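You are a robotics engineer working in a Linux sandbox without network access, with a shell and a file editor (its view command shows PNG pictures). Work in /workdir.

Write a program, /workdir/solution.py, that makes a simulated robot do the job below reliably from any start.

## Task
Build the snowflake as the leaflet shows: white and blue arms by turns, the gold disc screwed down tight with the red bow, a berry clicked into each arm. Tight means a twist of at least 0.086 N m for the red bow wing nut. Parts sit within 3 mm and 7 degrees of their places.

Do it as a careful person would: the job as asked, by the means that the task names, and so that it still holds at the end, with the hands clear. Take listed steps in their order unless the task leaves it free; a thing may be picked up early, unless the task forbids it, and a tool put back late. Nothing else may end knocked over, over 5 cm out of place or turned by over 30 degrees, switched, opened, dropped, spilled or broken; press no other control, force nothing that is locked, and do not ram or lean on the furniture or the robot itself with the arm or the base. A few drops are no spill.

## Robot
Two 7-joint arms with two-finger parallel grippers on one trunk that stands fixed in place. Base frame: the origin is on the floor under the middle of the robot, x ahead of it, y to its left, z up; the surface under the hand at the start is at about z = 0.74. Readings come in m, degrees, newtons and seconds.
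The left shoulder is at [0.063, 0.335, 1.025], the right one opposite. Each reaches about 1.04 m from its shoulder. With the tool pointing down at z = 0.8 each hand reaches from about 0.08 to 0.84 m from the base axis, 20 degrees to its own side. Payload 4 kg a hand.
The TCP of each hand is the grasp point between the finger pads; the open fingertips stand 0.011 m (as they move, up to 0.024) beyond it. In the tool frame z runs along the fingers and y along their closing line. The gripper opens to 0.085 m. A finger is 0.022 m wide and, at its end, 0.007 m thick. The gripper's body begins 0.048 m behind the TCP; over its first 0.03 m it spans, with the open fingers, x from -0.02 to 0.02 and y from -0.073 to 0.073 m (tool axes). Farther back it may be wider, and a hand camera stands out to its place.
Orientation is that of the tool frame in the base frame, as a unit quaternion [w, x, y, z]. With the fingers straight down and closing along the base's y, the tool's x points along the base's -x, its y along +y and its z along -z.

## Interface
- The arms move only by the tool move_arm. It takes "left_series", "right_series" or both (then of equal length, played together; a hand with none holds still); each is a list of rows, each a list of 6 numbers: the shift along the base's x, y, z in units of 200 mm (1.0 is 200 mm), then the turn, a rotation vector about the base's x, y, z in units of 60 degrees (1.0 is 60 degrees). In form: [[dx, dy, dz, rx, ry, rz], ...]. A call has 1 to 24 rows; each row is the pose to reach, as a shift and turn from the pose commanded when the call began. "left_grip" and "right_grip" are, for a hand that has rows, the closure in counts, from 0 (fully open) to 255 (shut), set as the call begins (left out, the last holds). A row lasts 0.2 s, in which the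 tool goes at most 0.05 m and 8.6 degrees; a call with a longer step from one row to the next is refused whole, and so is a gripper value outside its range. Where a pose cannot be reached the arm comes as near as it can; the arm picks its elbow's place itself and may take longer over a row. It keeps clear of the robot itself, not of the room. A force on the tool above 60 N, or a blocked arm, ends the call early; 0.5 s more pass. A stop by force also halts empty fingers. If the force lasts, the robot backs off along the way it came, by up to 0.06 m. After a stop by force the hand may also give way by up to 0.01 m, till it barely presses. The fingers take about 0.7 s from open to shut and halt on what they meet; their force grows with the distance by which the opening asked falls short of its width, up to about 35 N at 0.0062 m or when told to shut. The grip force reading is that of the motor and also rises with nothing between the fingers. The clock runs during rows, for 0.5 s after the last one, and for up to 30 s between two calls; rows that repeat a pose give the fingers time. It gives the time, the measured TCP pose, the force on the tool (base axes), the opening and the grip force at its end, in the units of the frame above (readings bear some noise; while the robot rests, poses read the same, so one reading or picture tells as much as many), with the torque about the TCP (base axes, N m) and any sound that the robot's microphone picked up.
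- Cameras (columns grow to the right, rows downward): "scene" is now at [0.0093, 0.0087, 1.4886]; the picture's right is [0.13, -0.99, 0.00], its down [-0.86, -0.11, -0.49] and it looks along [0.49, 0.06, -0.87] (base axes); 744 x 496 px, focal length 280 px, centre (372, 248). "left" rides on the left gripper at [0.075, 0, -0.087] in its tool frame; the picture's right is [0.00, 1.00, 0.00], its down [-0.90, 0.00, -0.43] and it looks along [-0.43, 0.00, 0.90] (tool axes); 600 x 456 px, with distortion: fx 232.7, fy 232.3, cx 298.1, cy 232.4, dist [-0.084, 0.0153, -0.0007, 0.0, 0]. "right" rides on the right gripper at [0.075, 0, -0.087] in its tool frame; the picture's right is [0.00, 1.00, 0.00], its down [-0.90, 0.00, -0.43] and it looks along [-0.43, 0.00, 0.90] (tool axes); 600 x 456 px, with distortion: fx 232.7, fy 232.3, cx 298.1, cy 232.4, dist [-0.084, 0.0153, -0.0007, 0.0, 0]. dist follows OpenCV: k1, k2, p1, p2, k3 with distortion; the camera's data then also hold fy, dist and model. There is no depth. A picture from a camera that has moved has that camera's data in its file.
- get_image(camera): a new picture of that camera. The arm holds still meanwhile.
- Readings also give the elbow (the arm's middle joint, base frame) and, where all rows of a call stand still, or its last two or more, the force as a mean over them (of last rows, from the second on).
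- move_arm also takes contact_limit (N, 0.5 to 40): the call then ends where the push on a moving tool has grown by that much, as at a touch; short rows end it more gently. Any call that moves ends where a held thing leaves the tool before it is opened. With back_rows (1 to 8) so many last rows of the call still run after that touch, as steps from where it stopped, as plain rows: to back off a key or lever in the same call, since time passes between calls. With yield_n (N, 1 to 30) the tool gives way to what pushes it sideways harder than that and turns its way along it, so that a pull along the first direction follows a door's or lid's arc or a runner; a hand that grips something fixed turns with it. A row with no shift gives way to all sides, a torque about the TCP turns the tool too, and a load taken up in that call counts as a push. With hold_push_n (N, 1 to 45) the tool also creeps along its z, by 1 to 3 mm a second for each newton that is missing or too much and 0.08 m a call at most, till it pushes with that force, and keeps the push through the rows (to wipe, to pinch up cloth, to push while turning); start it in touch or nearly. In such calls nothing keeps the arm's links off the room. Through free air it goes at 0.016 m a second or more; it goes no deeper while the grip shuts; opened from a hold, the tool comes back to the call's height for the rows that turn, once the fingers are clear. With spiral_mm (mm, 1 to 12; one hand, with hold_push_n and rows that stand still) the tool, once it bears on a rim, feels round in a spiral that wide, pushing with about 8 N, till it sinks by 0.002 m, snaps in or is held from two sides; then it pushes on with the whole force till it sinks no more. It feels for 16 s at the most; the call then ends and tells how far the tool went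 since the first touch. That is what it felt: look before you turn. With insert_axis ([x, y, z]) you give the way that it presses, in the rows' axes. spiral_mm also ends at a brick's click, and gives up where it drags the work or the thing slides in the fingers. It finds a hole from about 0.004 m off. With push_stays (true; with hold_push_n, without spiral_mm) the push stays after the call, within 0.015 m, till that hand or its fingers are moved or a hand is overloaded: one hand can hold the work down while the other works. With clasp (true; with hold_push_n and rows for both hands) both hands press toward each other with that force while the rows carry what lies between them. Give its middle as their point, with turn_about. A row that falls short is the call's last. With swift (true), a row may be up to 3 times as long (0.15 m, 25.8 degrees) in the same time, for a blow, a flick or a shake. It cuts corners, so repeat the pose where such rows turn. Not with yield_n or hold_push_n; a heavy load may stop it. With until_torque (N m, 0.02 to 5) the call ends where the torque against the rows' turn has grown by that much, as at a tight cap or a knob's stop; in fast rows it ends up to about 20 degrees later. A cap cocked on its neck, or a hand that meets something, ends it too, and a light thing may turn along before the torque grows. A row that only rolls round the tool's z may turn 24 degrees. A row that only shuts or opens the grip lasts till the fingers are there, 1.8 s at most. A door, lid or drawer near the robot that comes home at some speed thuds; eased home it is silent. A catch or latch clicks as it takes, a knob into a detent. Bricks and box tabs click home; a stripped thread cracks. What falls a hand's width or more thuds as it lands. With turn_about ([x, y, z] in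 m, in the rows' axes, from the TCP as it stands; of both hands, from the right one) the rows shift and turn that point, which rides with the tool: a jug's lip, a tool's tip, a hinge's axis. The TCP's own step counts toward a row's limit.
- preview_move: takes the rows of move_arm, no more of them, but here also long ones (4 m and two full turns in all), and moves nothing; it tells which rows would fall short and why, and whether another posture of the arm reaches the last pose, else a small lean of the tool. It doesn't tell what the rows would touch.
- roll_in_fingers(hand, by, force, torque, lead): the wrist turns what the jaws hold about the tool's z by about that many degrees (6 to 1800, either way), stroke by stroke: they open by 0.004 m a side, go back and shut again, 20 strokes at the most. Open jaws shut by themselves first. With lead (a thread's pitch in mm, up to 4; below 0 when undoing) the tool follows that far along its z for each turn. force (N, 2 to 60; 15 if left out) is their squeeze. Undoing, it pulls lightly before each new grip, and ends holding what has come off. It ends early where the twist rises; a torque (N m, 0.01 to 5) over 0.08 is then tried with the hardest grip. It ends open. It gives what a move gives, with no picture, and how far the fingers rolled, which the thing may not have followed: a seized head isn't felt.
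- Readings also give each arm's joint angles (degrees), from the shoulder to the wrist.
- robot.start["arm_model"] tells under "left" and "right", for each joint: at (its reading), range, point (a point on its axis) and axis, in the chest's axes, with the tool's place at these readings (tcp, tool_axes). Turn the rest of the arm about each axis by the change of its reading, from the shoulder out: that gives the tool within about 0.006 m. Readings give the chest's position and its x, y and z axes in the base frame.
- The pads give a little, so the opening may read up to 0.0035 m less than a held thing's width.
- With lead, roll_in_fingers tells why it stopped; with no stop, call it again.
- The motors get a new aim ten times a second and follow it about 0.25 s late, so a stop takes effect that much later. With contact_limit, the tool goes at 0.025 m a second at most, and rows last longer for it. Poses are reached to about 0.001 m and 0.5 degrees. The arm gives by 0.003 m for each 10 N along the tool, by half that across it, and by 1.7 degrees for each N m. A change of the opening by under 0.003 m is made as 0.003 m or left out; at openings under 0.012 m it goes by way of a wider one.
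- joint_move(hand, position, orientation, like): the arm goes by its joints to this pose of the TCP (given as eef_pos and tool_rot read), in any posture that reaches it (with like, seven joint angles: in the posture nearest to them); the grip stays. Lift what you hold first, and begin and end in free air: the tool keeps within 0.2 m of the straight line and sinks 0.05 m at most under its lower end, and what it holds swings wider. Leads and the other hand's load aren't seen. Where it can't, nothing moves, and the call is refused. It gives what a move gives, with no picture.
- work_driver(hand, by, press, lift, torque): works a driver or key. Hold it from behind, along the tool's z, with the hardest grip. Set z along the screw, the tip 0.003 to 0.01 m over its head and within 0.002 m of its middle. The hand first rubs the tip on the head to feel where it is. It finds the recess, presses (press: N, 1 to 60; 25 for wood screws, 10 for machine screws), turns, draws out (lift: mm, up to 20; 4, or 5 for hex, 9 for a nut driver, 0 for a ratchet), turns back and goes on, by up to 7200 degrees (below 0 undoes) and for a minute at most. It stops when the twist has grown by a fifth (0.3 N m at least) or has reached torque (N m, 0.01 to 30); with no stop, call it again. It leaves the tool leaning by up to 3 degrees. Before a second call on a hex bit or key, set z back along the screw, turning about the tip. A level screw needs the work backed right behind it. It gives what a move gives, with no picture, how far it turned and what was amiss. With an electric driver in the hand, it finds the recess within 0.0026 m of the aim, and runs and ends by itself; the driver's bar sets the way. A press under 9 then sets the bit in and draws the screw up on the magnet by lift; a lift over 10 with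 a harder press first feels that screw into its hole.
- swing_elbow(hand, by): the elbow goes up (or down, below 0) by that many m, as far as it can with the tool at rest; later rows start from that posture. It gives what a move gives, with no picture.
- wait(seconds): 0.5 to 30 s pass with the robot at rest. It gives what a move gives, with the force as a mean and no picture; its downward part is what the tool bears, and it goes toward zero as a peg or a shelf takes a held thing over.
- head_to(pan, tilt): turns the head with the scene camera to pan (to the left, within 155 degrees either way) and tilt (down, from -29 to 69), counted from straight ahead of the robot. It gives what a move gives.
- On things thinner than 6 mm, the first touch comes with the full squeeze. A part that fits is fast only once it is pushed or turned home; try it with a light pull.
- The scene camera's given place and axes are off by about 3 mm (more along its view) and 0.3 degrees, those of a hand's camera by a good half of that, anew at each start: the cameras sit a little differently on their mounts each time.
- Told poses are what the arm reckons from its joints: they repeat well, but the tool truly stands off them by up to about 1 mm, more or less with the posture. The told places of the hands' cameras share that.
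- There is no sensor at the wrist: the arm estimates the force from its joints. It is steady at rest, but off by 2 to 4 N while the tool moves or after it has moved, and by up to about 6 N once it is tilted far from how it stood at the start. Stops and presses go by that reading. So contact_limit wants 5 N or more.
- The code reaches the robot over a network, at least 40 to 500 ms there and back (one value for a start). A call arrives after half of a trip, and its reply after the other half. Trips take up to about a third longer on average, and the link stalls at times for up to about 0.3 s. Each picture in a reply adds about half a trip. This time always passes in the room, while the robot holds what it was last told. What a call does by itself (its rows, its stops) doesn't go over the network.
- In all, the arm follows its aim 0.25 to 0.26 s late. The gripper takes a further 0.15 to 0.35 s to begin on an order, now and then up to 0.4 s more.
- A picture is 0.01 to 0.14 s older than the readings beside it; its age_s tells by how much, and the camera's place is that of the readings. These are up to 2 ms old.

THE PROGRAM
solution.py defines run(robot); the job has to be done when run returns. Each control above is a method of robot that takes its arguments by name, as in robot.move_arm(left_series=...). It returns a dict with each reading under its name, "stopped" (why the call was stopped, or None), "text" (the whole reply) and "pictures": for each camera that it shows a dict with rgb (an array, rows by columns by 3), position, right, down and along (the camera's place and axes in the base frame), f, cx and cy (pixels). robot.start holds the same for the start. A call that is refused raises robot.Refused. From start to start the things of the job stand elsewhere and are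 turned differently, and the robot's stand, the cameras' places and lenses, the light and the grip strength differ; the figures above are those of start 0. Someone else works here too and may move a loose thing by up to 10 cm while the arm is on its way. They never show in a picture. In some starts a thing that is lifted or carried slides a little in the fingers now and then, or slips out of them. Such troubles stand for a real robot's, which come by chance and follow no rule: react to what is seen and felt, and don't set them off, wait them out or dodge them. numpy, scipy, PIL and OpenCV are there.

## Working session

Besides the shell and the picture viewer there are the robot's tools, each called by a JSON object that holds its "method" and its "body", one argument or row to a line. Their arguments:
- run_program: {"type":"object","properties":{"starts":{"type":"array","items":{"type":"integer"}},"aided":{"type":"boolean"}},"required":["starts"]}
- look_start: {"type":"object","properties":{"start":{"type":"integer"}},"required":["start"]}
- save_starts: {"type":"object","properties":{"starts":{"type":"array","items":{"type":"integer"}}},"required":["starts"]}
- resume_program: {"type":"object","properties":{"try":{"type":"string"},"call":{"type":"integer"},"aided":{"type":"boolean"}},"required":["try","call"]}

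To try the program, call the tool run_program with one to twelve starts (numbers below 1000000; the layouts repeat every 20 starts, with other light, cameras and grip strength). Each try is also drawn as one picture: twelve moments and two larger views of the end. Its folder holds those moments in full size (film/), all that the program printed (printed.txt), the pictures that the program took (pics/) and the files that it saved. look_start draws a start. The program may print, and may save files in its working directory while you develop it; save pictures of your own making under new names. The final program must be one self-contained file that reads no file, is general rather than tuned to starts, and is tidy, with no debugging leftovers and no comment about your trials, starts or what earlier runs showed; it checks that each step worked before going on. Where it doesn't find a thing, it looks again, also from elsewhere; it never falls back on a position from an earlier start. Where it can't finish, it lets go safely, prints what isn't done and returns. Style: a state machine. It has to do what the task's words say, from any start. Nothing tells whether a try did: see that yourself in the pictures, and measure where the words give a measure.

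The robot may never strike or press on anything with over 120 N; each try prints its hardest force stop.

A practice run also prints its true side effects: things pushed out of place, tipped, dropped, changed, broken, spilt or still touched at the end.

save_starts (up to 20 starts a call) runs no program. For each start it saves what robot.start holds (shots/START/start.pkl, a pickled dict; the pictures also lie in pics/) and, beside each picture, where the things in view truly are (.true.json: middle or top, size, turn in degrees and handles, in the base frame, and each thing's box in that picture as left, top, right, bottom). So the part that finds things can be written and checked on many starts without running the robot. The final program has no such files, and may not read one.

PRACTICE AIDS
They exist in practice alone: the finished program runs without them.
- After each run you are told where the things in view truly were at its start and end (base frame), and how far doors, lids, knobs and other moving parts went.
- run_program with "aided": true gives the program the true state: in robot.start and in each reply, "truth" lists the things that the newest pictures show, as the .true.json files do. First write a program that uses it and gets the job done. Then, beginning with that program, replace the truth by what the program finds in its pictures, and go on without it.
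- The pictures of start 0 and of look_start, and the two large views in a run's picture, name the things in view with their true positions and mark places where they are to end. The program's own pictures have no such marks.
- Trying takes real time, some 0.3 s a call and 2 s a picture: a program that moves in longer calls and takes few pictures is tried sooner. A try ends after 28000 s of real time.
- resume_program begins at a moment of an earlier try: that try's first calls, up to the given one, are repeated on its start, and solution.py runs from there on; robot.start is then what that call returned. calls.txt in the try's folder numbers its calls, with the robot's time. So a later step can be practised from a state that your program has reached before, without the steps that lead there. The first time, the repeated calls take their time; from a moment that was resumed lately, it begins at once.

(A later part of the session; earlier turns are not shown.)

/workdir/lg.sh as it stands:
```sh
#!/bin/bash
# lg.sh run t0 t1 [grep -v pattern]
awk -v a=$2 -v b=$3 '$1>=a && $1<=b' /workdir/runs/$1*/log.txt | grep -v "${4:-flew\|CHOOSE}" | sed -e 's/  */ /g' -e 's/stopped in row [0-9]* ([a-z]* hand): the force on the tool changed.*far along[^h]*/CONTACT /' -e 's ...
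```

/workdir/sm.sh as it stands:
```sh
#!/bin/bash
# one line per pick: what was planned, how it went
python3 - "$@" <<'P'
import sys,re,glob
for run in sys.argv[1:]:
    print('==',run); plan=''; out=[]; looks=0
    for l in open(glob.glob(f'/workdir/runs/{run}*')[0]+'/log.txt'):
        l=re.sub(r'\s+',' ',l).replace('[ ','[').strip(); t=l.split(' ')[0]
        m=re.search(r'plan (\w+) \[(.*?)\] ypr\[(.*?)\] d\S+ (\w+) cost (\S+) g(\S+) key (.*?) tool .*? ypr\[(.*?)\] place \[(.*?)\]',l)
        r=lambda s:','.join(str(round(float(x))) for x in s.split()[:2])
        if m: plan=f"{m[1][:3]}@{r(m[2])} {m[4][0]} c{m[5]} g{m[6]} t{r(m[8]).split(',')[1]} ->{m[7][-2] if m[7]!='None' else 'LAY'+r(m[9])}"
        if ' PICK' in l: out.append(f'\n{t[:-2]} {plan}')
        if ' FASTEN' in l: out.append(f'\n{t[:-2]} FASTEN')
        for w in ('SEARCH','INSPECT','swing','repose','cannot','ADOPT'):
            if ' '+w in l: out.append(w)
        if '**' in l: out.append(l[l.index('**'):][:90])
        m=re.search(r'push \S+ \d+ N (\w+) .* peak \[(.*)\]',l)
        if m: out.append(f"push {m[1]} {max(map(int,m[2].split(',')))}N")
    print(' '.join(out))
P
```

{"method": "run_program", "body": {
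  "starts": [61,62,63,64,65,66,67,68,69]
}}

```text
start 61: the program ran to its end; ended at 1097 s after 884 calls; force stops 0; side effects: none; picture: runs/025_start61/film.png
truly, at the start (base frame, m): white snowflake arm middle [0.606, 0.245, 0.758], turned 49.0 degrees; blue snowflake arm middle [0.559, 0.135, 0.758], turned -90.0 degrees; white snowflake arm middle [0.559, 0.065, 0.758], turned -90.0 degrees; blue snowflake arm middle [0.522, -0.236, 0.758], turned -26.0 degrees; white snowflake arm middle [0.56, -0.335, 0.758], turned -90.0 degrees; blue snowflake arm middle [0.627, -0.472, 0.756], turned -142.0 degrees; gold cover disc middle [0.68, -0.29, 0.756], turned -90.0 degrees; red berry peg middle [0.645, 0.153, 0.757], turned 110.0 degrees; red berry peg middle [0.705, 0.204, 0.757], turned -63.0 degrees; red berry peg middle [0.751, 0.2, 0.746], turned -92.0 degrees; red berry peg middle [0.779, 0.141, 0.746], turned -4.0 degrees; red berry peg middle [0.678, 0.105, 0.765], turned -90.0 degrees; red berry peg middle [0.72, 0.113, 0.757], turned 162.0 degrees; red bow wing nut middle [0.646, -0.379, 0.756], turned 149.0 degrees; snowflake hub middle [0.578, -0.1, 0.769], turned -90.0 degrees; snowflake work board middle [0.588, -0.1, 0.751], turned -90.0 degrees
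truly, at the end (base frame, m): white snowflake arm middle [0.543, -0.037, 0.758], turned 29.0 degrees; blue snowflake arm middle [0.614, -0.036, 0.758], turned -30.0 degrees; white snowflake arm middle [0.54, -0.162, 0.758], turned 149.0 degrees; blue snowflake arm middle [0.504, -0.099, 0.758], turned 90.0 degrees; white snowflake arm middle [0.649, -0.101, 0.758], turned -91.0 degrees; blue snowflake arm middle [0.613, -0.164, 0.758], turned -151.0 degrees; gold cover disc middle [0.578, -0.1, 0.774], turned -89.0 degrees; red berry peg middle [0.536, -0.169, 0.77], turned 5.0 degrees; red berry peg middle [0.617, -0.171, 0.769], turned -54.0 degrees; red berry peg middle [0.496, -0.099, 0.769], turned 164.0 degrees; red berry peg middle [0.618, -0.029, 0.769], turned -90.0 degrees; red bow wing nut middle [0.577, -0.1, 0.788], turned -83.0 degrees
478 fasten: the right hand was stopped: stopped in row 2 (right hand): the held thing left the tool; the commanded
716 fasten: the left hand was stopped: it fell short
719 recover: the left hand was stopped: it fell short
734 fasten: the left hand was stopped: it fell short
737 recover: the left hand was stopped: it fell short
751 fasten: the left hand was stopped: it fell short
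754 recover: the left hand was stopped: it fell short
767 fasten: the left hand was stopped: it fell short
771 recover: the left hand was stopped: it fell short
784 fasten: the left hand was stopped: it fell short
788 recover: the left hand was stopped: it fell short
1097 Not done: a berry is not fast.
cpu 93

start 62: the program ran to its end; ended at 942 s after 744 calls; force stops 0; side effects: none; picture: runs/025_start62/film.png
truly, at the start (base frame, m): white snowflake arm middle [0.502, 0.436, 0.754], turned 161.0 degrees; blue snowflake arm middle [0.509, 0.285, 0.758], turned -90.0 degrees; white snowflake arm middle [0.509, 0.215, 0.758], turned -90.0 degrees; blue snowflake arm middle [0.448, -0.117, 0.758], turned 84.0 degrees; white snowflake arm middle [0.51, -0.185, 0.758], turned -90.0 degrees; blue snowflake arm middle [0.563, -0.315, 0.757], turned -24.0 degrees; gold cover disc middle [0.63, -0.14, 0.756], turned -90.0 degrees; red berry peg middle [0.638, 0.451, 0.746], turned -133.0 degrees; red berry peg middle [0.717, 0.339, 0.746], turned -147.0 degrees; red berry peg middle [0.693, 0.298, 0.751], turned -10.0 degrees; red berry peg middle [0.58, 0.265, 0.757], turned -96.0 degrees; red berry peg middle [0.628, 0.255, 0.765], turned -90.0 degrees; red berry peg middle [0.737, 0.302, 0.746], turned -6.0 degrees; red bow wing nut middle [0.477, -0.324, 0.752], turned -68.0 degrees; snowflake hub middle [0.528, 0.05, 0.769], turned -90.0 degrees; snowflake work board middle [0.538, 0.05, 0.751], turned -90.0 degrees
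truly, at the end (base frame, m): white snowflake arm middle [0.492, 0.113, 0.758], turned 30.0 degrees; blue snowflake arm middle [0.562, -0.012, 0.758], turned -150.0 degrees; white snowflake arm middle [0.599, 0.052, 0.758], turned -88.0 degrees; blue snowflake arm middle [0.566, 0.111, 0.758], turned -34.0 degrees; white snowflake arm middle [0.491, -0.012, 0.758], turned 150.0 degrees; blue snowflake arm middle [0.455, 0.05, 0.758], turned 91.0 degrees; gold cover disc middle [0.528, 0.05, 0.774], turned -91.0 degrees; red berry peg middle [0.57, 0.118, 0.769], turned -168.0 degrees; red berry peg middle [0.488, 0.121, 0.77], turned 165.0 degrees; red berry peg middle [0.566, -0.019, 0.769], turned -156.0 degrees; red berry peg middle [0.447, 0.05, 0.769], turned -75.0 degrees; red berry peg middle [0.608, 0.052, 0.769], turned -90.0 degrees; red berry peg middle [0.487, -0.019, 0.77], turned -95.0 degrees; red bow wing nut middle [0.527, 0.051, 0.788], turned 11.0 degrees
539 fasten: the left hand was stopped: it fell short
542 recover: the left hand was stopped: it fell short
942 The snowflake is built.
cpu 80

start 63: the program ran to its end; ended at 822 s after 451 calls; force stops 0; side effects: none; picture: runs/025_start63/film.png
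truly, at the start (base frame, m): white snowflake arm middle [0.411, 0.297, 0.758], turned -10.0 degrees; blue snowflake arm middle [0.359, 0.185, 0.758], turned -90.0 degrees; white snowflake arm middle [0.36, 0.115, 0.758], turned -90.0 degrees; blue snowflake arm middle [0.311, -0.183, 0.758], turned 155.0 degrees; white snowflake arm middle [0.359, -0.285, 0.758], turned -90.0 degrees; blue snowflake arm middle [0.333, -0.372, 0.758], turned -123.0 degrees; gold cover disc middle [0.46, -0.249, 0.756], turned -173.0 degrees; red berry peg middle [0.288, 0.244, 0.757], turned -150.0 degrees; red berry peg middle [0.478, 0.245, 0.765], turned -90.0 degrees; red berry peg middle [0.559, 0.248, 0.746], turned -33.0 degrees; red berry peg middle [0.513, 0.199, 0.757], turned 38.0 degrees; red berry peg middle [0.478, 0.155, 0.765], turned -90.0 degrees; red berry peg middle [0.527, 0.162, 0.757], turned -37.0 degrees; red bow wing nut middle [0.442, -0.424, 0.752], turned -150.0 degrees; snowflake leaflet middle [0.696, -0.055, 0.873], turned -103.0 degrees; snowflake hub middle [0.378, -0.05, 0.769], turned -90.0 degrees
truly, at the end (base frame, m): white snowflake arm middle [0.451, -0.05, 0.758], turned -90.0 degrees; blue snowflake arm middle [0.414, -0.112, 0.758], turned -150.0 degrees; white snowflake arm middle [0.342, 0.013, 0.758], turned 31.0 degrees; blue snowflake arm middle [0.415, 0.013, 0.758], turned -29.0 degrees; white snowflake arm middle [0.343, -0.112, 0.758], turned 150.0 degrees; blue snowflake arm middle [0.307, -0.05, 0.758], turned 90.0 degrees; gold cover disc middle [0.379, -0.051, 0.774], turned -174.0 degrees; red berry peg middle [0.288, 0.244, 0.757], turned -150.0 degrees; red berry peg middle [0.559, 0.248, 0.746], turned -33.0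 degrees; red berry peg middle [0.478, 0.155, 0.765], turned -90.0 degrees; red berry peg middle [0.527, 0.162, 0.757], turned -37.0 degrees; red bow wing nut middle [0.44, -0.428, 0.747], turned -155.0 degrees
393 pick: the fingers did not close on the red bow
408 choose: there is no way to take the red bow
420 choose: there is no way to take the red bow
433 choose: there is no way to take the red bow
442 choose: there is no way to take the red bow
449 approach: there is no way to take the red bow
466 approach: there is no way to take the red bow
482 approach: there is no way to take the red bow
495 choose: there is no way to take the red bow
504 choose: there is no way to take the red bow
516 choose: there is no way to take the red bow
532 choose: there is no way to take the red bow
541 choose: there is no way to take the red bow
548 choose: there is no way to take the red bow
558 choose: there is no way to take the red bow
570 choose: there is no way to take the red bow
583 choose: there is no way to take the red bow
592 choose: there is no way to take the red bow
605 approach: there is no way to take the red bow
612 choose: there is no way to take the red bow
621 choose: there is no way to take the red bow
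633 choose: there is no way to take the red bow
646 choose: there is no way to take the red bow
655 choose: there is no way to take the red bow
662 approach: there is no way to take the red bow
669 choose: there is no way to take the red bow
678 choose: there is no way to take the red bow
692 approach: there is no way to take the red bow
700 choose: there is no way to take the red bow
713 choose: there is no way to take the red bow
722 choose: there is no way to take the red bow
730 choose: there is no way to take the red bow
739 choose: there is no way to take the red bow
751 choose: there is no way to take the red bow
765 choose: there is no way to take the red bow
774 choose: there is no way to take the red bow
781 choose: there is no way to take the red bow
790 choose: there is no way to take the red bow
802 choose: there is no way to take the red bow
816 choose: there is no way to take the red bow
822 Not done: 1 x red bow not built in; 6 x berry not built in.
cpu 116

start 64: the program ran to its end; ended at 864 s after 656 calls; force stops 0; side effects: none; picture: runs/025_start64/film.png
truly, at the start (base frame, m): white snowflake arm middle [0.396, 0.333, 0.753], turned 119.0 degrees; blue snowflake arm middle [0.359, 0.185, 0.758], turned -90.0 degrees; white snowflake arm middle [0.359, 0.115, 0.758], turned -90.0 degrees; blue snowflake arm middle [0.304, -0.162, 0.758], turned -10.0 degrees; white snowflake arm middle [0.36, -0.285, 0.758], turned -90.0 degrees; blue snowflake arm middle [0.425, -0.387, 0.758], turned -3.0 degrees; gold cover disc middle [0.48, -0.24, 0.756], turned -90.0 degrees; red berry peg middle [0.277, 0.181, 0.757], turned 151.0 degrees; red berry peg middle [0.478, 0.245, 0.765], turned -90.0 degrees; red berry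 peg middle [0.552, 0.244, 0.747], turned -172.0 degrees; red berry peg middle [0.478, 0.185, 0.765], turned -90.0 degrees; red berry peg middle [0.434, 0.2, 0.757], turned 65.0 degrees; red berry peg middle [0.478, 0.125, 0.765], turned -90.0 degrees; red bow wing nut middle [0.318, -0.407, 0.756], turned -75.0 degrees; snowflake leaflet middle [0.663, -0.013, 0.873], turned -93.0 degrees; snowflake hub middle [0.378, -0.05, 0.769], turned -90.0 degrees
truly, at the end (base frame, m): white snowflake arm middle [0.451, -0.051, 0.758], turned -90.0 degrees; blue snowflake arm middle [0.307, -0.05, 0.758], turned 91.0 degrees; white snowflake arm middle [0.343, 0.013, 0.758], turned 30.0 degrees; blue snowflake arm middle [0.415, 0.011, 0.758], turned -30.0 degrees; white snowflake arm middle [0.342, -0.112, 0.758], turned 149.0 degrees; blue snowflake arm middle [0.414, -0.113, 0.758], turned -151.0 degrees; gold cover disc middle [0.379, -0.05, 0.774], turned -97.0 degrees; red berry peg middle [0.418, -0.12, 0.769], turned 176.0 degrees; red berry peg middle [0.338, 0.02, 0.769], turned -90.0 degrees; red berry peg middle [0.337, -0.119, 0.769], turned -165.0 degrees; red berry peg middle [0.42, 0.019, 0.769], turned -87.0 degrees; red berry peg middle [0.298, -0.05, 0.769], turned 72.0 degrees; red berry peg middle [0.46, -0.051, 0.769], turned -88.0 degrees; red bow wing nut middle [0.379, -0.05, 0.788], turned -178.0 degrees
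864 The snowflake is built.
cpu 73

start 65: the program ran to its end; ended at 2705 s after 1668 calls; force stops 0; side effects: none; picture: runs/025_start65/film.png
truly, at the start (base frame, m): white snowflake arm middle [0.277, 0.385, 0.758], turned -80.0 degrees; blue snowflake arm middle [0.359, 0.285, 0.758], turned -90.0 degrees; white snowflake arm middle [0.36, 0.215, 0.758], turned -90.0 degrees; blue snowflake arm middle [0.31, -0.068, 0.758], turned -54.0 degrees; white snowflake arm middle [0.359, -0.185, 0.758], turned -90.0 degrees; blue snowflake arm middle [0.279, -0.306, 0.758], turned 38.0 degrees; gold cover disc middle [0.48, -0.14, 0.756], turned -90.0 degrees; red berry peg middle [0.353, 0.431, 0.748], turned 43.0 degrees; red berry peg middle [0.53, 0.304, 0.757], turned -75.0 degrees; red berry peg middle [0.56, 0.329, 0.746], turned -162.0 degrees; red berry peg middle [0.515, 0.262, 0.757], turned 43.0 degrees; red berry peg middle [0.478, 0.255, 0.765], turned -90.0 degrees; red berry peg middle [0.478, 0.225, 0.765], turned -90.0 degrees; red bow wing nut middle [0.389, -0.319, 0.753], turned -150.0 degrees; snowflake leaflet middle [0.675, 0.049, 0.873], turned -97.0 degrees; snowflake hub middle [0.378, 0.05, 0.769], turned -90.0 degrees
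truly, at the end (base frame, m): white snowflake arm middle [0.341, -0.012, 0.758], turned 149.0 degrees; blue snowflake arm middle [0.414, -0.012, 0.758], turned -150.0 degrees; white snowflake arm middle [0.451, 0.05, 0.758], turned -89.0 degrees; blue snowflake arm middle [0.415, 0.112, 0.758], turned -30.0 degrees; white snowflake arm middle [0.343, 0.112, 0.758], turned 30.0 degrees; blue snowflake arm middle [0.306, 0.051, 0.758], turned 88.0 degrees; gold cover disc middle [0.379, 0.05, 0.774], turned -88.0 degrees; red berry peg middle [0.432, 0.214, 0.763], turned -147.0 degrees; red berry peg middle [0.298, 0.051, 0.769], turned 142.0 degrees; red berry peg middle [0.339, 0.119, 0.769], turned -136.0 degrees; red berry peg middle [0.337, -0.019, 0.769], turned -117.0 degrees; red berry peg middle [0.46, 0.051, 0.769], turned -91.0 degrees; red berry peg middle [0.419, 0.119, 0.769], turned -90.0 degrees; red bow wing nut middle [0.378, 0.05, 0.788], turned -160.0 degrees
355 pick: the fingers did not close on the red bow
373 approach: there is no way to take the red bow
385 choose: there is no way to take the red bow
994 pick: the berry is not between the fingers
1008 pick: the berry is not between the fingers
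1039 pick: the berry is not between the fingers
1094 pick: the berry is not between the fingers
1110 pick: the berry is not between the fingers
1153 pick: the berry is not between the fingers
1240 pick: the berry is not between the fingers
1254 pick: the berry is not between the fingers
1298 pick: the berry is not between the fingers
1395 pick: the berry is not between the fingers
1443 pick: the berry is not between the fingers
1470 pick: the berry is not between the fingers
1484 pick: the berry is not between the fingers
1510 pick: the berry is not between the fingers
solution.py:2126: UserWarning: Gimbal lock detected. Setting third angle to zero since it is not possible to uniquely determine all angles.
  wrap_(None,'next_move',lambda r,*a:L('  plan',pdesc(r)))
1524 pick: the berry is not between the fingers
1689 pick: the berry is not between the fingers
1701 pick: the berry is not between the fingers
1812 pick: the berry is not between the fingers
1826 pick: the berry is not between the fingers
1858 pick: the berry is not between the fingers
2017 pick: the berry is not between the fingers
2048 pick: the berry is not between the fingers
2062 pick: the berry is not between the fingers
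2143 pick: the berry is not between the fingers
2156 pick: the berry is not between the fingers
2169 pick: the berry is not between the fingers
2245 pick: the berry is not between the fingers
2279 pick: the berry is not between the fingers
2332 pick: the berry is not between the fingers
2364 pick: the berry is not between the fingers
2488 pick: the berry is not between the fingers
2575 pick: the berry is not between the fingers
2689 pick: the berry is not between the fingers
2705 Not done: 1 x berry not built in.
cpu 544

start 66: the program ran to its end; ended at 1099 s after 759 calls; force stops 0; side effects: none; picture: runs/025_start66/film.png
truly, at the start (base frame, m): white snowflake arm middle [0.492, 0.204, 0.758], turned 27.0 degrees; blue snowflake arm middle [0.46, 0.085, 0.758], turned -90.0 degrees; white snowflake arm middle [0.459, 0.015, 0.758], turned -90.0 degrees; blue snowflake arm middle [0.477, -0.283, 0.758], turned -84.0 degrees; white snowflake arm middle [0.459, -0.385, 0.758], turned -90.0 degrees; blue snowflake arm middle [0.364, -0.472, 0.758], turned 8.0 degrees; gold cover disc middle [0.58, -0.34, 0.756], turned -90.0 degrees; red berry peg middle [0.403, 0.195, 0.757], turned -158.0 degrees; red berry peg middle [0.666, 0.144, 0.746], turned 104.0 degrees; red berry peg middle [0.606, 0.138, 0.757], turned -139.0 degrees; red berry peg middle [0.578, 0.085, 0.765], turned -90.0 degrees; red berry peg middle [0.544, 0.085, 0.757], turned -176.0 degrees; red berry peg middle [0.481, -0.23, 0.757], turned -171.0 degrees; red bow wing nut middle [0.474, -0.46, 0.756], turned 129.0 degrees; snowflake hub middle [0.478, -0.15, 0.769], turned -90.0 degrees; snowflake work board middle [0.488, -0.15, 0.751], turned -90.0 degrees
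truly, at the end (base frame, m): white snowflake arm middle [0.444, -0.087, 0.758], turned 28.0 degrees; blue snowflake arm middle [0.511, -0.212, 0.758], turned -153.0 degrees; white snowflake arm middle [0.442, -0.211, 0.758], turned 150.0 degrees; blue snowflake arm middle [0.516, -0.089, 0.758], turned -32.0 degrees; white snowflake arm middle [0.549, -0.151, 0.758], turned -91.0 degrees; blue snowflake arm middle [0.405, -0.149, 0.758], turned 90.0 degrees; gold cover disc middle [0.478, -0.15, 0.774], turned -90.0 degrees; red berry peg middle [0.515, -0.22, 0.769], turned 165.0 degrees; red berry peg middle [0.397, -0.149, 0.769], turned 164.0 degrees; red berry peg middle [0.438, -0.219, 0.77], turned 84.0 degrees; red berry peg middle [0.558, -0.151, 0.769], turned -91.0 degrees; red berry peg middle [0.44, -0.079, 0.769], turned 26.0 degrees; red berry peg middle [0.52, -0.081, 0.77], turned -26.0 degrees; red bow wing nut middle [0.478, -0.149, 0.788], turned 98.0 degrees; snowflake hub middle [0.478, -0.149, 0.769], turned -91.0 degrees; snowflake work board middle [0.488, -0.15, 0.751], turned -90.0 degrees
868 place: the left hand was stopped: stopped in row 22 (left hand): the held thing left the tool; the commanded p
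1099 The snowflake is built.
cpu 92

start 67: the program ran to its end; ended at 1008 s after 766 calls; force stops 0; side effects: none; picture: runs/025_start67/film.png
truly, at the start (base frame, m): white snowflake arm middle [0.53, 0.338, 0.754], turned -170.0 degrees; blue snowflake arm middle [0.493, 0.197, 0.758], turned 115.0 degrees; white snowflake arm middle [0.459, 0.115, 0.758], turned -90.0 degrees; blue snowflake arm middle [0.475, -0.184, 0.758], turned 105.0 degrees; white snowflake arm middle [0.46, -0.285, 0.758], turned -90.0 degrees; blue snowflake arm middle [0.51, -0.388, 0.758], turned 8.0 degrees; gold cover disc middle [0.58, -0.24, 0.756], turned -90.0 degrees; red berry peg middle [0.389, 0.149, 0.757], turned 171.0 degrees; red berry peg middle [0.649, 0.252, 0.746], turned 152.0 degrees; red berry peg middle [0.619, 0.223, 0.757], turned 151.0 degrees; red berry peg middle [0.669, 0.182, 0.746], turned -60.0 degrees; red berry peg middle [0.62, 0.175, 0.757], turned -89.0 degrees; red berry peg middle [0.578, 0.125, 0.765], turned -90.0 degrees; red bow wing nut middle [0.395, -0.362, 0.756], turned -5.0 degrees; snowflake hub middle [0.478, -0.05, 0.769], turned -90.0 degrees; snowflake work board middle [0.488, -0.05, 0.751], turned -90.0 degrees
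truly, at the end (base frame, m): white snowflake arm middle [0.442, 0.011, 0.758], turned 30.0 degrees; blue snowflake arm middle [0.513, -0.113, 0.758], turned -152.0 degrees; white snowflake arm middle [0.549, -0.051, 0.758], turned -91.0 degrees; blue snowflake arm middle [0.405, -0.05, 0.758], turned 89.0 degrees; white snowflake arm middle [0.441, -0.113, 0.758], turned 149.0 degrees; blue snowflake arm middle [0.513, 0.011, 0.758], turned -30.0 degrees; gold cover disc middle [0.478, -0.051, 0.774], turned -88.0 degrees; red berry peg middle [0.437, 0.019, 0.769], turned 175.0 degrees; red berry peg middle [0.517, -0.121, 0.769], turned 91.0 degrees; red berry peg middle [0.396, -0.049, 0.769], turned 94.0 degrees; red berry peg middle [0.518, 0.019, 0.769], turned -165.0 degrees; red berry peg middle [0.436, -0.121, 0.769], turned 175.0 degrees; red berry peg middle [0.558, -0.051, 0.769], turned -90.0 degrees; red bow wing nut middle [0.478, -0.051, 0.788], turned 8.0 degrees
83 pick: the white arm is not between the fingers
1008 The snowflake is built.
cpu 83

start 68: the program ran to its end; ended at 1180 s after 871 calls; force stops 0; side effects: none; picture: runs/025_start68/film.png
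truly, at the start (base frame, m): white snowflake arm middle [0.555, 0.319, 0.757], turned -20.0 degrees; blue snowflake arm middle [0.509, 0.185, 0.758], turned -90.0 degrees; white snowflake arm middle [0.509, 0.115, 0.758], turned -90.0 degrees; blue snowflake arm middle [0.446, -0.168, 0.758], turned -127.0 degrees; white snowflake arm middle [0.482, -0.286, 0.758], turned 150.0 degrees; blue snowflake arm middle [0.444, -0.418, 0.756], turned -6.0 degrees; gold cover disc middle [0.63, -0.24, 0.756], turned -90.0 degrees; red berry peg middle [0.433, 0.275, 0.757], turned -3.0 degrees; red berry peg middle [0.668, 0.227, 0.757], turned -53.0 degrees; red berry peg middle [0.628, 0.215, 0.765], turned -90.0 degrees; red berry peg middle [0.658, 0.161, 0.757], turned -161.0 degrees; red berry peg middle [0.628, 0.155, 0.765], turned -90.0 degrees; red berry peg middle [0.628, 0.125, 0.765], turned -90.0 degrees; red bow wing nut middle [0.618, -0.311, 0.756], turned -136.0 degrees; snowflake hub middle [0.528, -0.05, 0.769], turned -90.0 degrees; snowflake work board middle [0.538, -0.05, 0.751], turned -90.0 degrees
truly, at the end (base frame, m): white snowflake arm middle [0.491, -0.112, 0.758], turned 150.0 degrees; blue snowflake arm middle [0.455, -0.05, 0.758], turned 89.0 degrees; white snowflake arm middle [0.599, -0.049, 0.758], turned -89.0 degrees; blue snowflake arm middle [0.563, 0.012, 0.758], turned -30.0 degrees; white snowflake arm middle [0.492, 0.012, 0.758], turned 29.0 degrees; blue snowflake arm middle [0.562, -0.113, 0.758], turned -152.0 degrees; gold cover disc middle [0.528, -0.049, 0.774], turned -87.0 degrees; red berry peg middle [0.566, -0.12, 0.769], turned 4.0 degrees; red berry peg middle [0.447, -0.05, 0.769], turned -54.0 degrees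; red berry peg middle [0.607, -0.049, 0.77], turned -94.0 degrees; red berry peg middle [0.487, -0.119, 0.77], turned 27.0 degrees; red berry peg middle [0.488, 0.02, 0.769], turned -89.0 degrees; red berry peg middle [0.568, 0.019, 0.769], turned -90.0 degrees; red bow wing nut middle [0.527, -0.05, 0.788], turned 5.0 degrees
572 fasten: the left hand was stopped: it fell short
576 recover: the left hand was stopped: it fell short
591 fasten: the left hand was stopped: it fell short
595 recover: the left hand was stopped: it fell short
610 fasten: the left hand was stopped: it fell short
614 recover: the left hand was stopped: it fell short
628 fasten: the left hand was stopped: it fell short
631 recover: the left hand was stopped: it fell short
646 fasten: the left hand was stopped: it fell short
650 recover: the left hand was stopped: it fell short
780 place: the berry's stem does not find the hole
1081 place: the berry's stem does not find the hole
1092 place: the berry's stem does not find the hole
1099 place: the berry's stem does not find the hole
1147 place: the berry's stem does not find the hole
1180 The snowflake is built.
cpu 96

start 69: the program ran to its end; ended at 1114 s after 717 calls; force stops 0; side effects: none; picture: runs/025_start69/film.png
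truly, at the start (base frame, m): white snowflake arm middle [0.316, 0.39, 0.753], turned -169.0 degrees; blue snowflake arm middle [0.359, 0.235, 0.758], turned -90.0 degrees; white snowflake arm middle [0.359, 0.165, 0.758], turned -90.0 degrees; blue snowflake arm middle [0.341, -0.15, 0.758], turned 128.0 degrees; white snowflake arm middle [0.36, -0.235, 0.758], turned -90.0 degrees; blue snowflake arm middle [0.448, -0.36, 0.758], turned 68.0 degrees; gold cover disc middle [0.468, -0.191, 0.756], turned 119.0 degrees; red berry peg middle [0.262, 0.116, 0.757], turned 45.0 degrees; red berry peg middle [0.478, 0.295, 0.765], turned -90.0 degrees; red berry peg middle [0.478, 0.265, 0.765], turned -90.0 degrees; red berry peg middle [0.48, -0.054, 0.757], turned -100.0 degrees; red berry peg middle [0.518, 0.243, 0.757], turned 9.0 degrees; red berry peg middle [0.435, 0.241, 0.757], turned 64.0 degrees; red bow wing nut middle [0.278, -0.31, 0.756], turned -66.0 degrees; snowflake leaflet middle [0.663, 0.032, 0.873], turned -90.0 degrees; snowflake hub middle [0.378, 0.0, 0.769], turned -90.0 degrees
truly, at the end (base frame, m): white snowflake arm middle [0.344, 0.063, 0.758], turned 29.0 degrees; blue snowflake arm middle [0.307, 0.002, 0.758], turned 89.0 degrees; white snowflake arm middle [0.341, -0.061, 0.758], turned 149.0 degrees; blue snowflake arm middle [0.416, 0.062, 0.758], turned -32.0 degrees; white snowflake arm middle [0.451, -0.001, 0.758], turned -91.0 degrees; blue snowflake arm middle [0.413, -0.063, 0.758], turned -152.0 degrees; gold cover disc middle [0.378, 0.0, 0.774], turned 117.0 degrees; red berry peg middle [0.298, 0.002, 0.769], turned -143.0 degrees; red berry peg middle [0.421, 0.069, 0.769], turned -89.0 degrees; red berry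 peg middle [0.459, -0.001, 0.769], turned -90.0 degrees; red berry peg middle [0.34, 0.071, 0.769], turned -155.0 degrees; red berry peg middle [0.337, -0.068, 0.77], turned -166.0 degrees; red berry peg middle [0.417, -0.07, 0.77], turned 73.0 degrees; red bow wing nut middle [0.378, 0.0, 0.788], turned -92.0 degrees
104 pick: the fingers did not close on the white arm
218 place: the left hand was stopped: stopped in row 1 (left hand): the held thing left the tool; the commanded po
644 fasten: the left hand was stopped: stopped in row 2 (left hand): the held thing left the tool; the commanded p
662 fasten: the left hand was stopped: stopped in row 2 (left hand): the held thing left the tool; the commanded p
1114 The snowflake is built.
cpu 88
```

```bash
cd /workdir; ./sm.sh 025_start61 025_start62 025_start68 | cut -c1-200; ./lg.sh 025_start61 470 482; ./lg.sh 025_start61 690 740
```

```text
== 025_start61

71 whi@559,-335 r c1.2 g1.0 t0 ->0 
98 whi@609,243 l c0.2 g0.0 t0 ->2 
126 blu@522,-239 r c0.2 g0.0 t0 ->LAY524,-264 
153 whi@558,65 r c2.4 g1.0 t0 ->4 swing 
182 blu@524,-264 r c0.2 g0.0 t0 ->3 
203 blu@559,136 r c1.5 g1.0 t0 ->1 
225 blu@627,-473 r c1.1 g1.0 t8 ->5 
246 dis@681,-290 r c0.2 g0.0 t0 ->0 
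267 bow@646,-379 r c0.2 g0.0 t0 ->0 swing 
299 FASTEN ** fasten: the right hand was stopped: stopped in row 2 (right hand): the held thing left  
480 FASTEN swing 
510 ber@679,106 l c0.1 g0.0 t0 ->1 push True 11N 
536 ber@722,98 l c2.1 g0.5 t0 ->LAY629,100 
568 ber@629,100 l c1.0 g0.0 t-55 ->0 swing push False 16N ADOPT 
596 FASTEN push True 6N 
634 ber@634,144 l c1.4 g0.0 t0 ->LAY629,136 swing 
660 ber@629,137 l c1.0 g0.0 t-55 ->2 push False 12N ADOPT 
698 FASTEN ** fasten: the left hand was stopped: it fell short ** recover: the left hand was stopped: it fell short 
719 FASTEN ** fasten: the left hand was stopped: it fell short ** recover: the left hand was stopped: it fell short 
737 FASTEN ** fasten: the left hand was stopped: it fell short ** recover: the left hand was stopped: it fell short 
755 FASTEN ** fasten: the left hand was stopped: it fell short ** recover: the left hand was stopped: it fell short 
771 FASTEN ** fasten: the left hand was stopped: it fell short ** recover: the left hand was stopped: it fell short 
795 ber@775,138 l c3.1 g1.9 t-15 ->LAY629,136 
821 ber@627,137 l c1.0 g0.0 t-55 ->3 push False 12N ADOPT 
848 FASTEN swing push True 7N 
872 ber@715,215 l c19.0 g3.0 t0 ->LAY594,66 
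893 ber@603,73 l c0.2 g0.0 t0 ->LAY594,66 
921 ber@592,66 r c1.1 g0.0 t-55 ->4 push True 10N 
957 ber@755,204 l c21.3 g3.8 t0 ->LAY594,66 swing 
997 ber@594,74 l c0.2 g0.0 t0 ->LAY594,66 
1027 ber@590,66 r c1.3 g0.0 t-55 ->5 push False 8N ADOPT 
1056 FASTEN push True 7N INSPECT ** Not done: a berry is not fast.
== 025_start62

75 whi@503,440 l c0.2 g0.0 t9 ->2 
100 whi@507,-184 l c0.5 g0.0 t0 ->4 swing 
129 whi@508,216 l c2.4 g1.0 t0 ->0 
151 blu@452,-116 l c0.2 g0.0 t0 ->1 
181 blu@562,-319 r c0.2 g0.0 t14 ->3 
212 blu@508,286 l c1.2 g1.0 t0 ->5 
239 dis@630,-140 r c0.2 g0.0 t0 ->0 
261 bow@477,-321 r c0.2 g0.0 t-4 ->0 
292 FASTEN 
469 ber@629,256 l c0.1 g0.0 t0 ->0 push True 10N 
494 ber@635,453 l c2.3 g0.0 t-55 ->1 swing push False 16N ADOPT 
524 FASTEN ** fasten: the left hand was stopped: it fell short ** recover: the left hand was stopped: it fell short 
543 FASTEN push True 14N 
566 ber@719,344 l c0.8 g0.0 t0 ->LAY542,251 
600 ber@543,251 r c0.9 g0.0 t-55 ->2 push True 10N swing 
640 ber@596,270 l c18.7 g3.0 t0 ->LAY543,216 SEARCH swing 
674 ber@543,215 l c0.2 g0.0 t0 ->LAY543,216 
704 ber@542,216 r c1.0 g0.0 t-55 ->3 push False 10N ADOPT 
732 FASTEN push True 7N 
763 ber@732,298 l c20.2 g3.0 t0 ->LAY543,216 
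792 ber@544,217 r c1.0 g0.0 t-55 ->4 push True 8N 
824 ber@697,299 l c21.6 g4.4 t0 ->LAY543,216 
848 ber@543,217 l c1.9 g0.5 t0 ->LAY578,251 swing 
880 ber@578,253 l c1.4 g0.0 t-55 ->5 swing push False 13N ADOPT 
912 FASTEN swing push True 10N INSPECT ** The snowflake is built.
== 025_start68

76 whi@483,-284 r c0.2 g0.0 t0 ->2 
100 whi@507,115 r c2.4 g1.0 t0 ->0 
128 blu@443,-166 r c0.3 g0.0 t-1 ->LAY472,-215 
163 whi@553,318 l c0.2 g0.0 t-10 ->4 
193 blu@471,-214 l c0.5 g0.0 t0 ->1 
222 blu@443,-423 r c0.2 g0.0 t14 ->5 
253 blu@506,185 r c1.5 g1.0 t0 ->3 swing 
284 dis@630,-240 r c0.2 g0.0 t0 ->0 
307 bow@618,-311 r c0.2 g0.0 t0 ->0 
336 FASTEN 
531 ber@628,215 l c0.2 g0.0 t0 ->0 push False 15N ADOPT 
557 FASTEN ** fasten: the left hand was stopped: it fell short ** recover: the left hand was stopped: it fell short 
576 FASTEN ** fasten: the left hand was stopped: it fell short ** recover: the left hand was stopped: it fell short 
595 FASTEN ** fasten: the left hand was stopped: it fell short ** recover: the left hand was stopped: it fell short 
615 FASTEN ** fasten: the left hand was stopped: it fell short ** recover: the left hand was stopped: it fell short 
632 FASTEN ** fasten: the left hand was stopped: it fell short ** recover: the left hand was stopped: it fell short 
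655 ber@627,125 l c0.2 g0.0 t0 ->1 push True 9N 
683 ber@627,155 l c0.2 g0.0 t0 ->2 push True 8N 
720 ber@674,239 l c1.6 g0.0 t0 ->LAY578,255 
752 ber@578,256 l c1.5 g0.0 t-55 ->3 swing ** place: the berry's stem does not find the hole swing push True 7N 
801 ber@666,150 l c0.8 g0.0 t0 ->LAY578,150 
838 ber@577,149 r c1.1 g0.0 t-55 ->4 swing push True 10N 
886 ber@426,289 l c1.0 g0.0 t0 ->LAY474,255 
917 ber@475,256 r c1.1 g0.0 t-55 ->5 push True 8N INSPECT SEARCH swing 
1011 ber@612,-49 l c1.1 g0.0 t-55 ->0 push False 6N 
1052 ber@603,-50 l c2.0 g0.0 t-55 ->0 swing ** place: the berry's stem does not find the hole swing ** place: the berry's stem does not find the hole ** place: the berry's stem does not find the hole 
1124 ber@538,-216 l c1.4 g0.0 t-55 ->0 ** place: the berry's stem does not find the hole swing push True 12N INSPECT ** The snowflake is built.
 472.0 grip 53.0 -> 52.8 0.1
 472.0 look 79 call 393 right [579. -98.5 808.5] ypr[-3. -0.4 -179.9] gap 0.0528
 472.0 seat ('bow', 0) [579.3 -99.4 781. ] ypr[0. 0. 0.] m 0.77 seen 0.53
 472.0 sight ('bow', 0) [-0.3 0.2 0.9] ypr[96.2 1.3 -0. ] m 0.81 seen 1.00
 475.5 grip 39.0 -> 42.0 20.1
 478.4 ** fasten: the right hand was stopped: stopped in row 2 (right hand): the held thing left the tool; the commanded pose is now the measured one
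 478.4 RECOVER call 398 cpu 35
 479.5 grip 53.0 -> 52.8 0.1
 480.5 look 80 call 401 right [577.9 -99.4 834.9] ypr[-53.6 0. -179.5] gap 0.0528
 480.5 saw ber[722, 99, 757]t90 missing []
 480.5 FASTEN call 401 cpu 36
 698.3 look 114 call 562 left [529.5 -27.8 841.5] ypr[6.9 -55.3 179.9] gap 0.0245
 698.3 ADOPT berry [539.1 -27.9 776.3] ypr[0. 0. 0.]
 698.3 saw ber[775, 137, 748]t73 ber[755, 206, 748]t89 ber[714, 217, 757]t90 missing []
 698.3 FASTEN call 562 cpu 59
 704.4 look 115 call 565 left [540.3 -26.6 846.3] ypr[-36.9 -0.1 179.9] gap 0.0504
 704.4 seat ('berry', 2) [537.9 -28.3 774.8] ypr[0. 0. 0.] m 0.94 seen 0.77
 704.4 sight ('berry', 2) [-0.5 0. 3.3] ypr[0. -0. -0.] m 1.00 seen 1.00
 715.7 ** fasten: the left hand was stopped: it fell short
 715.7 RECOVER call 578 cpu 60
 717.9 grip 24.0 -> 24.1 0.0
 718.9 ** recover: the left hand was stopped: it fell short
 718.9 RECOVER call 580 cpu 60
 719.9 look 116 call 582 left [538.7 -28.2 834.9] ypr[-37.6 -0.1 -180. ] gap 0.0241
 719.9 saw missing []
 719.9 FASTEN call 582 cpu 61
 722.9 look 117 call 585 left [539.1 -27.1 847.8] ypr[-37.5 -0.1 -180. ] gap 0.05
 722.9 seat ('berry', 2) [538.3 -28.7 774.8] ypr[0. 0. 0.] m 0.94 seen 0.77
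 722.9 sight ('berry', 2) [-0.1 0.6 3.7] ypr[0. -0. -0.] m 1.00 seen 1.00
 733.5 ** fasten: the left hand was stopped: it fell short
 733.5 RECOVER call 597 cpu 61
 736.0 grip 53.0 -> 53.2 0.0
 736.9 ** recover: the left hand was stopped: it fell short
 736.9 RECOVER call 599 cpu 61
 737.9 look 118 call 601 left [539.7 -27.7 835.5] ypr[-37.2 -0.3 -179.9] gap 0.0532
 737.9 saw missing []
 737.9 FASTEN call 601 cpu 62
```

```bash
cd /workdir && grep -h "push " runs/025*/log.txt | sed -e 's/  */ /g' -e 's/ypr\[[^]]*\]//' | cut -c1-120 | head -70; ./lg.sh 025_start68 531 580
```

```text
 528.5 push 8.6 22 N True [618.7 -28.6 793.9]  peak [7, 10, 7, 11, 4]
 593.6 push 5.2 22 N False [ 647.3 -100.6 791.6]  peak [5, 7, 8, 12, 13, 14, 16, 4]
 619.2 push 7.7 30 N True [ 657.3 -101.5 805.9]  peak [1, 3, 5, 6, 0]
 685.5 push 4.6 22 N False [524.6 -29.1 793.6]  peak [5, 8, 11, 12, 2]
 846.3 push 2.6 22 N False [483.1 -98.9 790.9]  peak [8, 10, 12, 11, 2]
 864.6 push 7.6 30 N True [496.4 -97.9 806.7]  peak [0, 4, 7, 2]
 944.3 push 3.8 22 N True [ 534.1 -181.2 791.1]  peak [8, 10, 7, 4]
1053.5 push 4.2 22 N False [ 615.2 -183. 792.2]  peak [4, 6, 8, 2]
1069.7 push 7.6 30 N True [ 618.1 -170.5 806.1]  peak [2, 4, 7, 2]
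 487.8 push 8.2 22 N True [608.5 52.2 793.7]  peak [7, 10, 7, 0]
 520.5 push 5.0 22 N False [575.2 108.3 792.8]  peak [6, 9, 11, 14, 16, 2]
 556.7 push 11.4 30 N True [571.8 117.4 806.4]  peak [0, 2, 7, 8, 11, 14, 14, 1]
 622.4 push 4.3 22 N True [475.6 121.3 792.6]  peak [5, 8, 10, 0]
 729.4 push 4.2 22 N False [435.3 50.5 792.1]  peak [6, 10, 6, 2]
 745.7 push 6.4 30 N True [446.9 50.5 806.8]  peak [2, 5, 7, 2]
 811.6 push 4.9 22 N True [489.2 -30.4 792.4]  peak [5, 8, 5, 1]
 909.8 push 3.5 22 N False [553.9 -17.1 793.6]  peak [5, 9, 12, 13, 3]
 931.4 push 11.4 30 N True [567.8 -19.4 806.4]  peak [-1, 1, 6, 8, 10, 9, 1]
 531.5 push 7.3 22 N True [460. -50. 792.8]  peak [5, 8, 10, 8, 1]
 555.4 push 8.6 22 N True [419.1 19.5 793.7]  peak [7, 10, 7, 11, -1]
 588.5 push 8.1 22 N True [339.5 20.5 795. ]  peak [5, 9, 5, 0]
 657.3 push 5.4 22 N False [306.6 -57.8 791.1]  peak [6, 9, 6, 2]
 672.2 push 7.4 30 N True [300.1 -49.8 805.9]  peak [0, 5, 6, 1]
 751.6 push 5.3 22 N False [ 326.2 -119.6 792. ]  peak [6, 8, 6, 1]
 769.9 push 7.5 30 N True [ 339.1 -119.9 806.7]  peak [0, 3, 5, 0]
 837.0 push 3.9 22 N False [ 420.4 -130.7 792.5]  peak [6, 8, 5, 1]
 852.2 push 7.1 30 N True [ 418.9 -119.3 806.3]  peak [1, 5, 6, 1]
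 675.5 push 7.9 22 N True [459.9 50.1 793.7]  peak [7, 10, 7, 1]
 702.8 push 7.1 22 N True [419.8 118.9 795.3]  peak [5, 8, 7, 0]
 733.7 push 5.2 22 N False [333.7 108.8 792.7]  peak [6, 10, 9, 1]
 750.4 push 6.6 30 N True [339.3 118.7 806.9]  peak [1, 6, 0]
 811.4 push 4.0 22 N False [289.4 42.8 790.9]  peak [6, 9, 12, 8, 0]
 827.0 push 6.6 30 N True [299.4 51.2 807.3]  peak [2, 5, 0]
 888.0 push 3.9 22 N False [327.4 -24.8 793.5]  peak [7, 10, 14, 16, 2]
 907.5 push 10.3 30 N True [338.1 -19.4 806.4]  peak [0, 3, 8, 12, 15, 14, 1]
 545.1 push 7.6 22 N True [ 559.3 -151.1 795.1]  peak [5, 8, 8, 2]
 617.8 push 4.0 22 N True [518.5 -93.6 791.8]  peak [8, 11, 8, 0]
 692.8 push 4.7 22 N True [442.5 -91.1 792. ]  peak [7, 9, 6, 1]
 772.5 push 4.6 22 N False [ 385.2 -149.6 793.5]  peak [3, 6, 10, 10, 2]
 796.2 push 10.0 30 N True [ 396.8 -149.1 806. ]  peak [1, 5, 7, 9, 13, 16, 15, 0]
 978.7 push 4.0 22 N True [ 440. -230.9 792.2]  peak [10, 9, 2]
1052.8 push 2.9 22 N False [ 503.8 -220.2 793.5]  peak [5, 7, 8, 11, 0]
1081.0 push 10.6 30 N True [ 515.5 -220.5 805.7]  peak [2, 4, 8, 12, 8, 2]
 500.6 push 8.1 22 N True [557.5 -50.9 793.8]  peak [6, 8, 5, 0]
 579.0 push 3.7 22 N False [505.7 18.6 791.1]  peak [6, 9, 10, 8, 1]
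 599.6 push 8.4 30 N True [517.3 19.4 805.8]  peak [0, 2, 5, 6, 0]
 663.4 push 3.0 22 N False [440. 7.6 791.9]  peak [5, 8, 8, 1]
 684.7 push 7.5 30 N True [436.5 18.3 806.5]  peak [0, 2, 5, 1]
 758.3 push 3.4 22 N False [384.9 -53.3 792.3]  peak [6, 10, 7, 0]
 774.6 push 7.1 30 N True [396.2 -48.6 806.1]  peak [3, 7, 8, 3]
 883.2 push 4.4 22 N False [ 438.3 -133.2 792.9]  peak [5, 9, 10, 1]
 901.6 push 6.8 30 N True [ 436.3 -120.8 805.6]  peak [0, 3, 6, 0]
 973.6 push 4.9 22 N False [ 505. -121.4 791.5]  peak [6, 9, 10, 12, 15, 0]
 995.4 push 8.2 30 N True [ 517. -120.7 806. ]  peak [1, 3, 6, 7, 2]
 554.3 push 8.2 22 N False [609.5 -48.9 792.1]  peak [5, 7, 9, 11, 14, 13, 14, 15, 1]
 678.0 push 8.3 22 N True [568.4 18.6 794.3]  peak [5, 6, 9, 7, 1]
 705.3 push 7.3 22 N True [489.7 21.6 794.4]  peak [6, 8, 7, 1]
 793.9 push 5.2 22 N True [435. -52.1 793.5]  peak [7, 5, 1]
 866.6 push 3.5 22 N True [ 488.3 -128.9 791.3]  peak [7, 10, 8, 2]
 939.4 push 5.3 22 N True [ 564. -131.8 792.8]  peak [5, 8, 7, 0]
1039.3 push 3.5 22 N False [594.3 -49.9 794. ]  peak [4, 5, 6, 3]
1164.8 push 4.2 22 N True [599.6 -55.6 791.7]  peak [7, 9, 12, 10, 1]
 709.9 push 7.4 22 N True [458.2 -2. 794.8]  peak [6, 8, 6, 0]
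 741.1 push 7.9 22 N True [419.9 68.6 794.4]  peak [7, 10, 8, 1]
 809.2 push 3.9 22 N False [330.9 63.9 792.4]  peak [7, 6, 0]
 827.9 push 7.3 30 N True [338.5 70.7 806.7]  peak [1, 5, 9, 0]
 913.3 push 4.3 22 N False [306.4 -5.8 790.6]  peak [3, 6, 10, 8, 0]
 932.8 push 7.5 30 N True [298.2 3.4 806.2]  peak [0, 3, 5, 1]
 999.8 push 3.0 22 N True [342.7 -78.9 790.9]  peak [4, 9, 6, 0]
1076.5 push 4.1 22 N False [405.9 -71. 792.6]  peak [4, 7, 6, 0]
 531.1 look 78 call 398 left [624.5 214.1 840.1] ypr[0.1 -0.2 179.8] gap 0.0245
 531.1 saw ber[664, 231, 757]t73 ber[662, 163, 757]t90 ber[628, 215, 770]t0 ber[627, 155, 770]t0 ber[627, 125, 770]t0 missing []
 531.1 plan berry [627.6 214.7 770.5] ypr[0. -0. -0.] d0.18 left cost 0.2 g0.0 key ('berry', 0) tool [627.6 214.7 790. ] ypr[-0. 0. 180.] place [609.7 -50.2 774.5] ypr[0. 0. 0.]
 531.1 PICK call 398 cpu 38
 536.5 sink 27.8 of 28.0 [0.6 0. -0.5] None 
 536.5 look 79 call 402 left [625.9 214. 790. ] ypr[0.1 -0.2 179.8] gap 0.0245
 538.1 grip 12.0 -> 16.1 20.1
 539.5 look 80 call 405 left [626.4 214.1 840.5] ypr[0.1 -0.2 179.8] gap 0.0161
 539.5 held [0.6 0.2 21.3] ypr[1.3 0.2 -178.1] m 0.97 [0.96 1. ]
 539.5 PLACE call 405 cpu 38
 543.0 look 81 call 408 left [607.8 -50.1 820.6] ypr[1.3 0. 177.9] gap 0.0161
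 543.0 held [0.6 0.2 21.3] ypr[1.3 0.2 -178.1] m 0.90 [0.85 1. ]
 543.0 seat ('berry', 0) [608.6 -51.2 774.9] ypr[0. 0. 0.] m 0.91 seen 0.50
 544.2 look 82 call 410 left [607.5 -49.8 809.9] ypr[1.3 0. 177.9] gap 0.0161
 544.2 held [0.6 0.2 21.3] ypr[1.3 0.2 -178.1] m 0.73 [0.85 0.48]
 544.2 seat ('berry', 0) [608.3 -51. 774.8] ypr[0. 0. 0.] m 0.89 seen 0.43
 546.4 sink 7.8 of 10.0 [-0.9 -0.1 3.5] None 
 554.3 push 8.2 22 N False [609.5 -48.9 792.1] ypr[1.3 -0.1 178.1] peak [5, 7, 9, 11, 14, 13, 14, 15, 1]
 555.6 grip 24.0 -> 24.5 0.1
 557.1 look 83 call 423 left [607.8 -49.8 842.8] ypr[1.3 -0.2 177.9] gap 0.0245
 557.1 ADOPT berry [608. -50.5 781.3] ypr[-0. -0. 0.]
 557.1 saw ber[662, 163, 757]t90 ber[627, 155, 770]t0 ber[627, 124, 770]t0 missing []
 557.1 FASTEN call 423 cpu 40
 561.6 look 84 call 426 left [606.9 -50.7 851.4] ypr[-34.9 -0.2 179.7] gap 0.0493
 561.6 seat ('berry', 0) [606.7 -51. 774.9] ypr[0. 0. 0.] m 0.93 seen 0.71
 561.6 sight ('berry', 0) [-0.1 0.6 3.9] ypr[0. -0. -0.] m 1.00 seen 1.00
 572.3 ** fasten: the left hand was stopped: it fell short
 572.3 RECOVER call 437 cpu 40
 574.6 grip 53.0 -> 52.7 0.2
 575.8 ** recover: the left hand was stopped: it fell short
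 575.8 RECOVER call 439 cpu 40
 576.9 look 85 call 441 left [605.2 -50.6 835.8] ypr[-34.9 -0.1 179.7] gap 0.0527
 576.9 saw ber[662, 163, 757]t90 ber[627, 155, 770]t0 ber[627, 124, 771]t0 missing []
 576.9 FASTEN call 441 cpu 41
```

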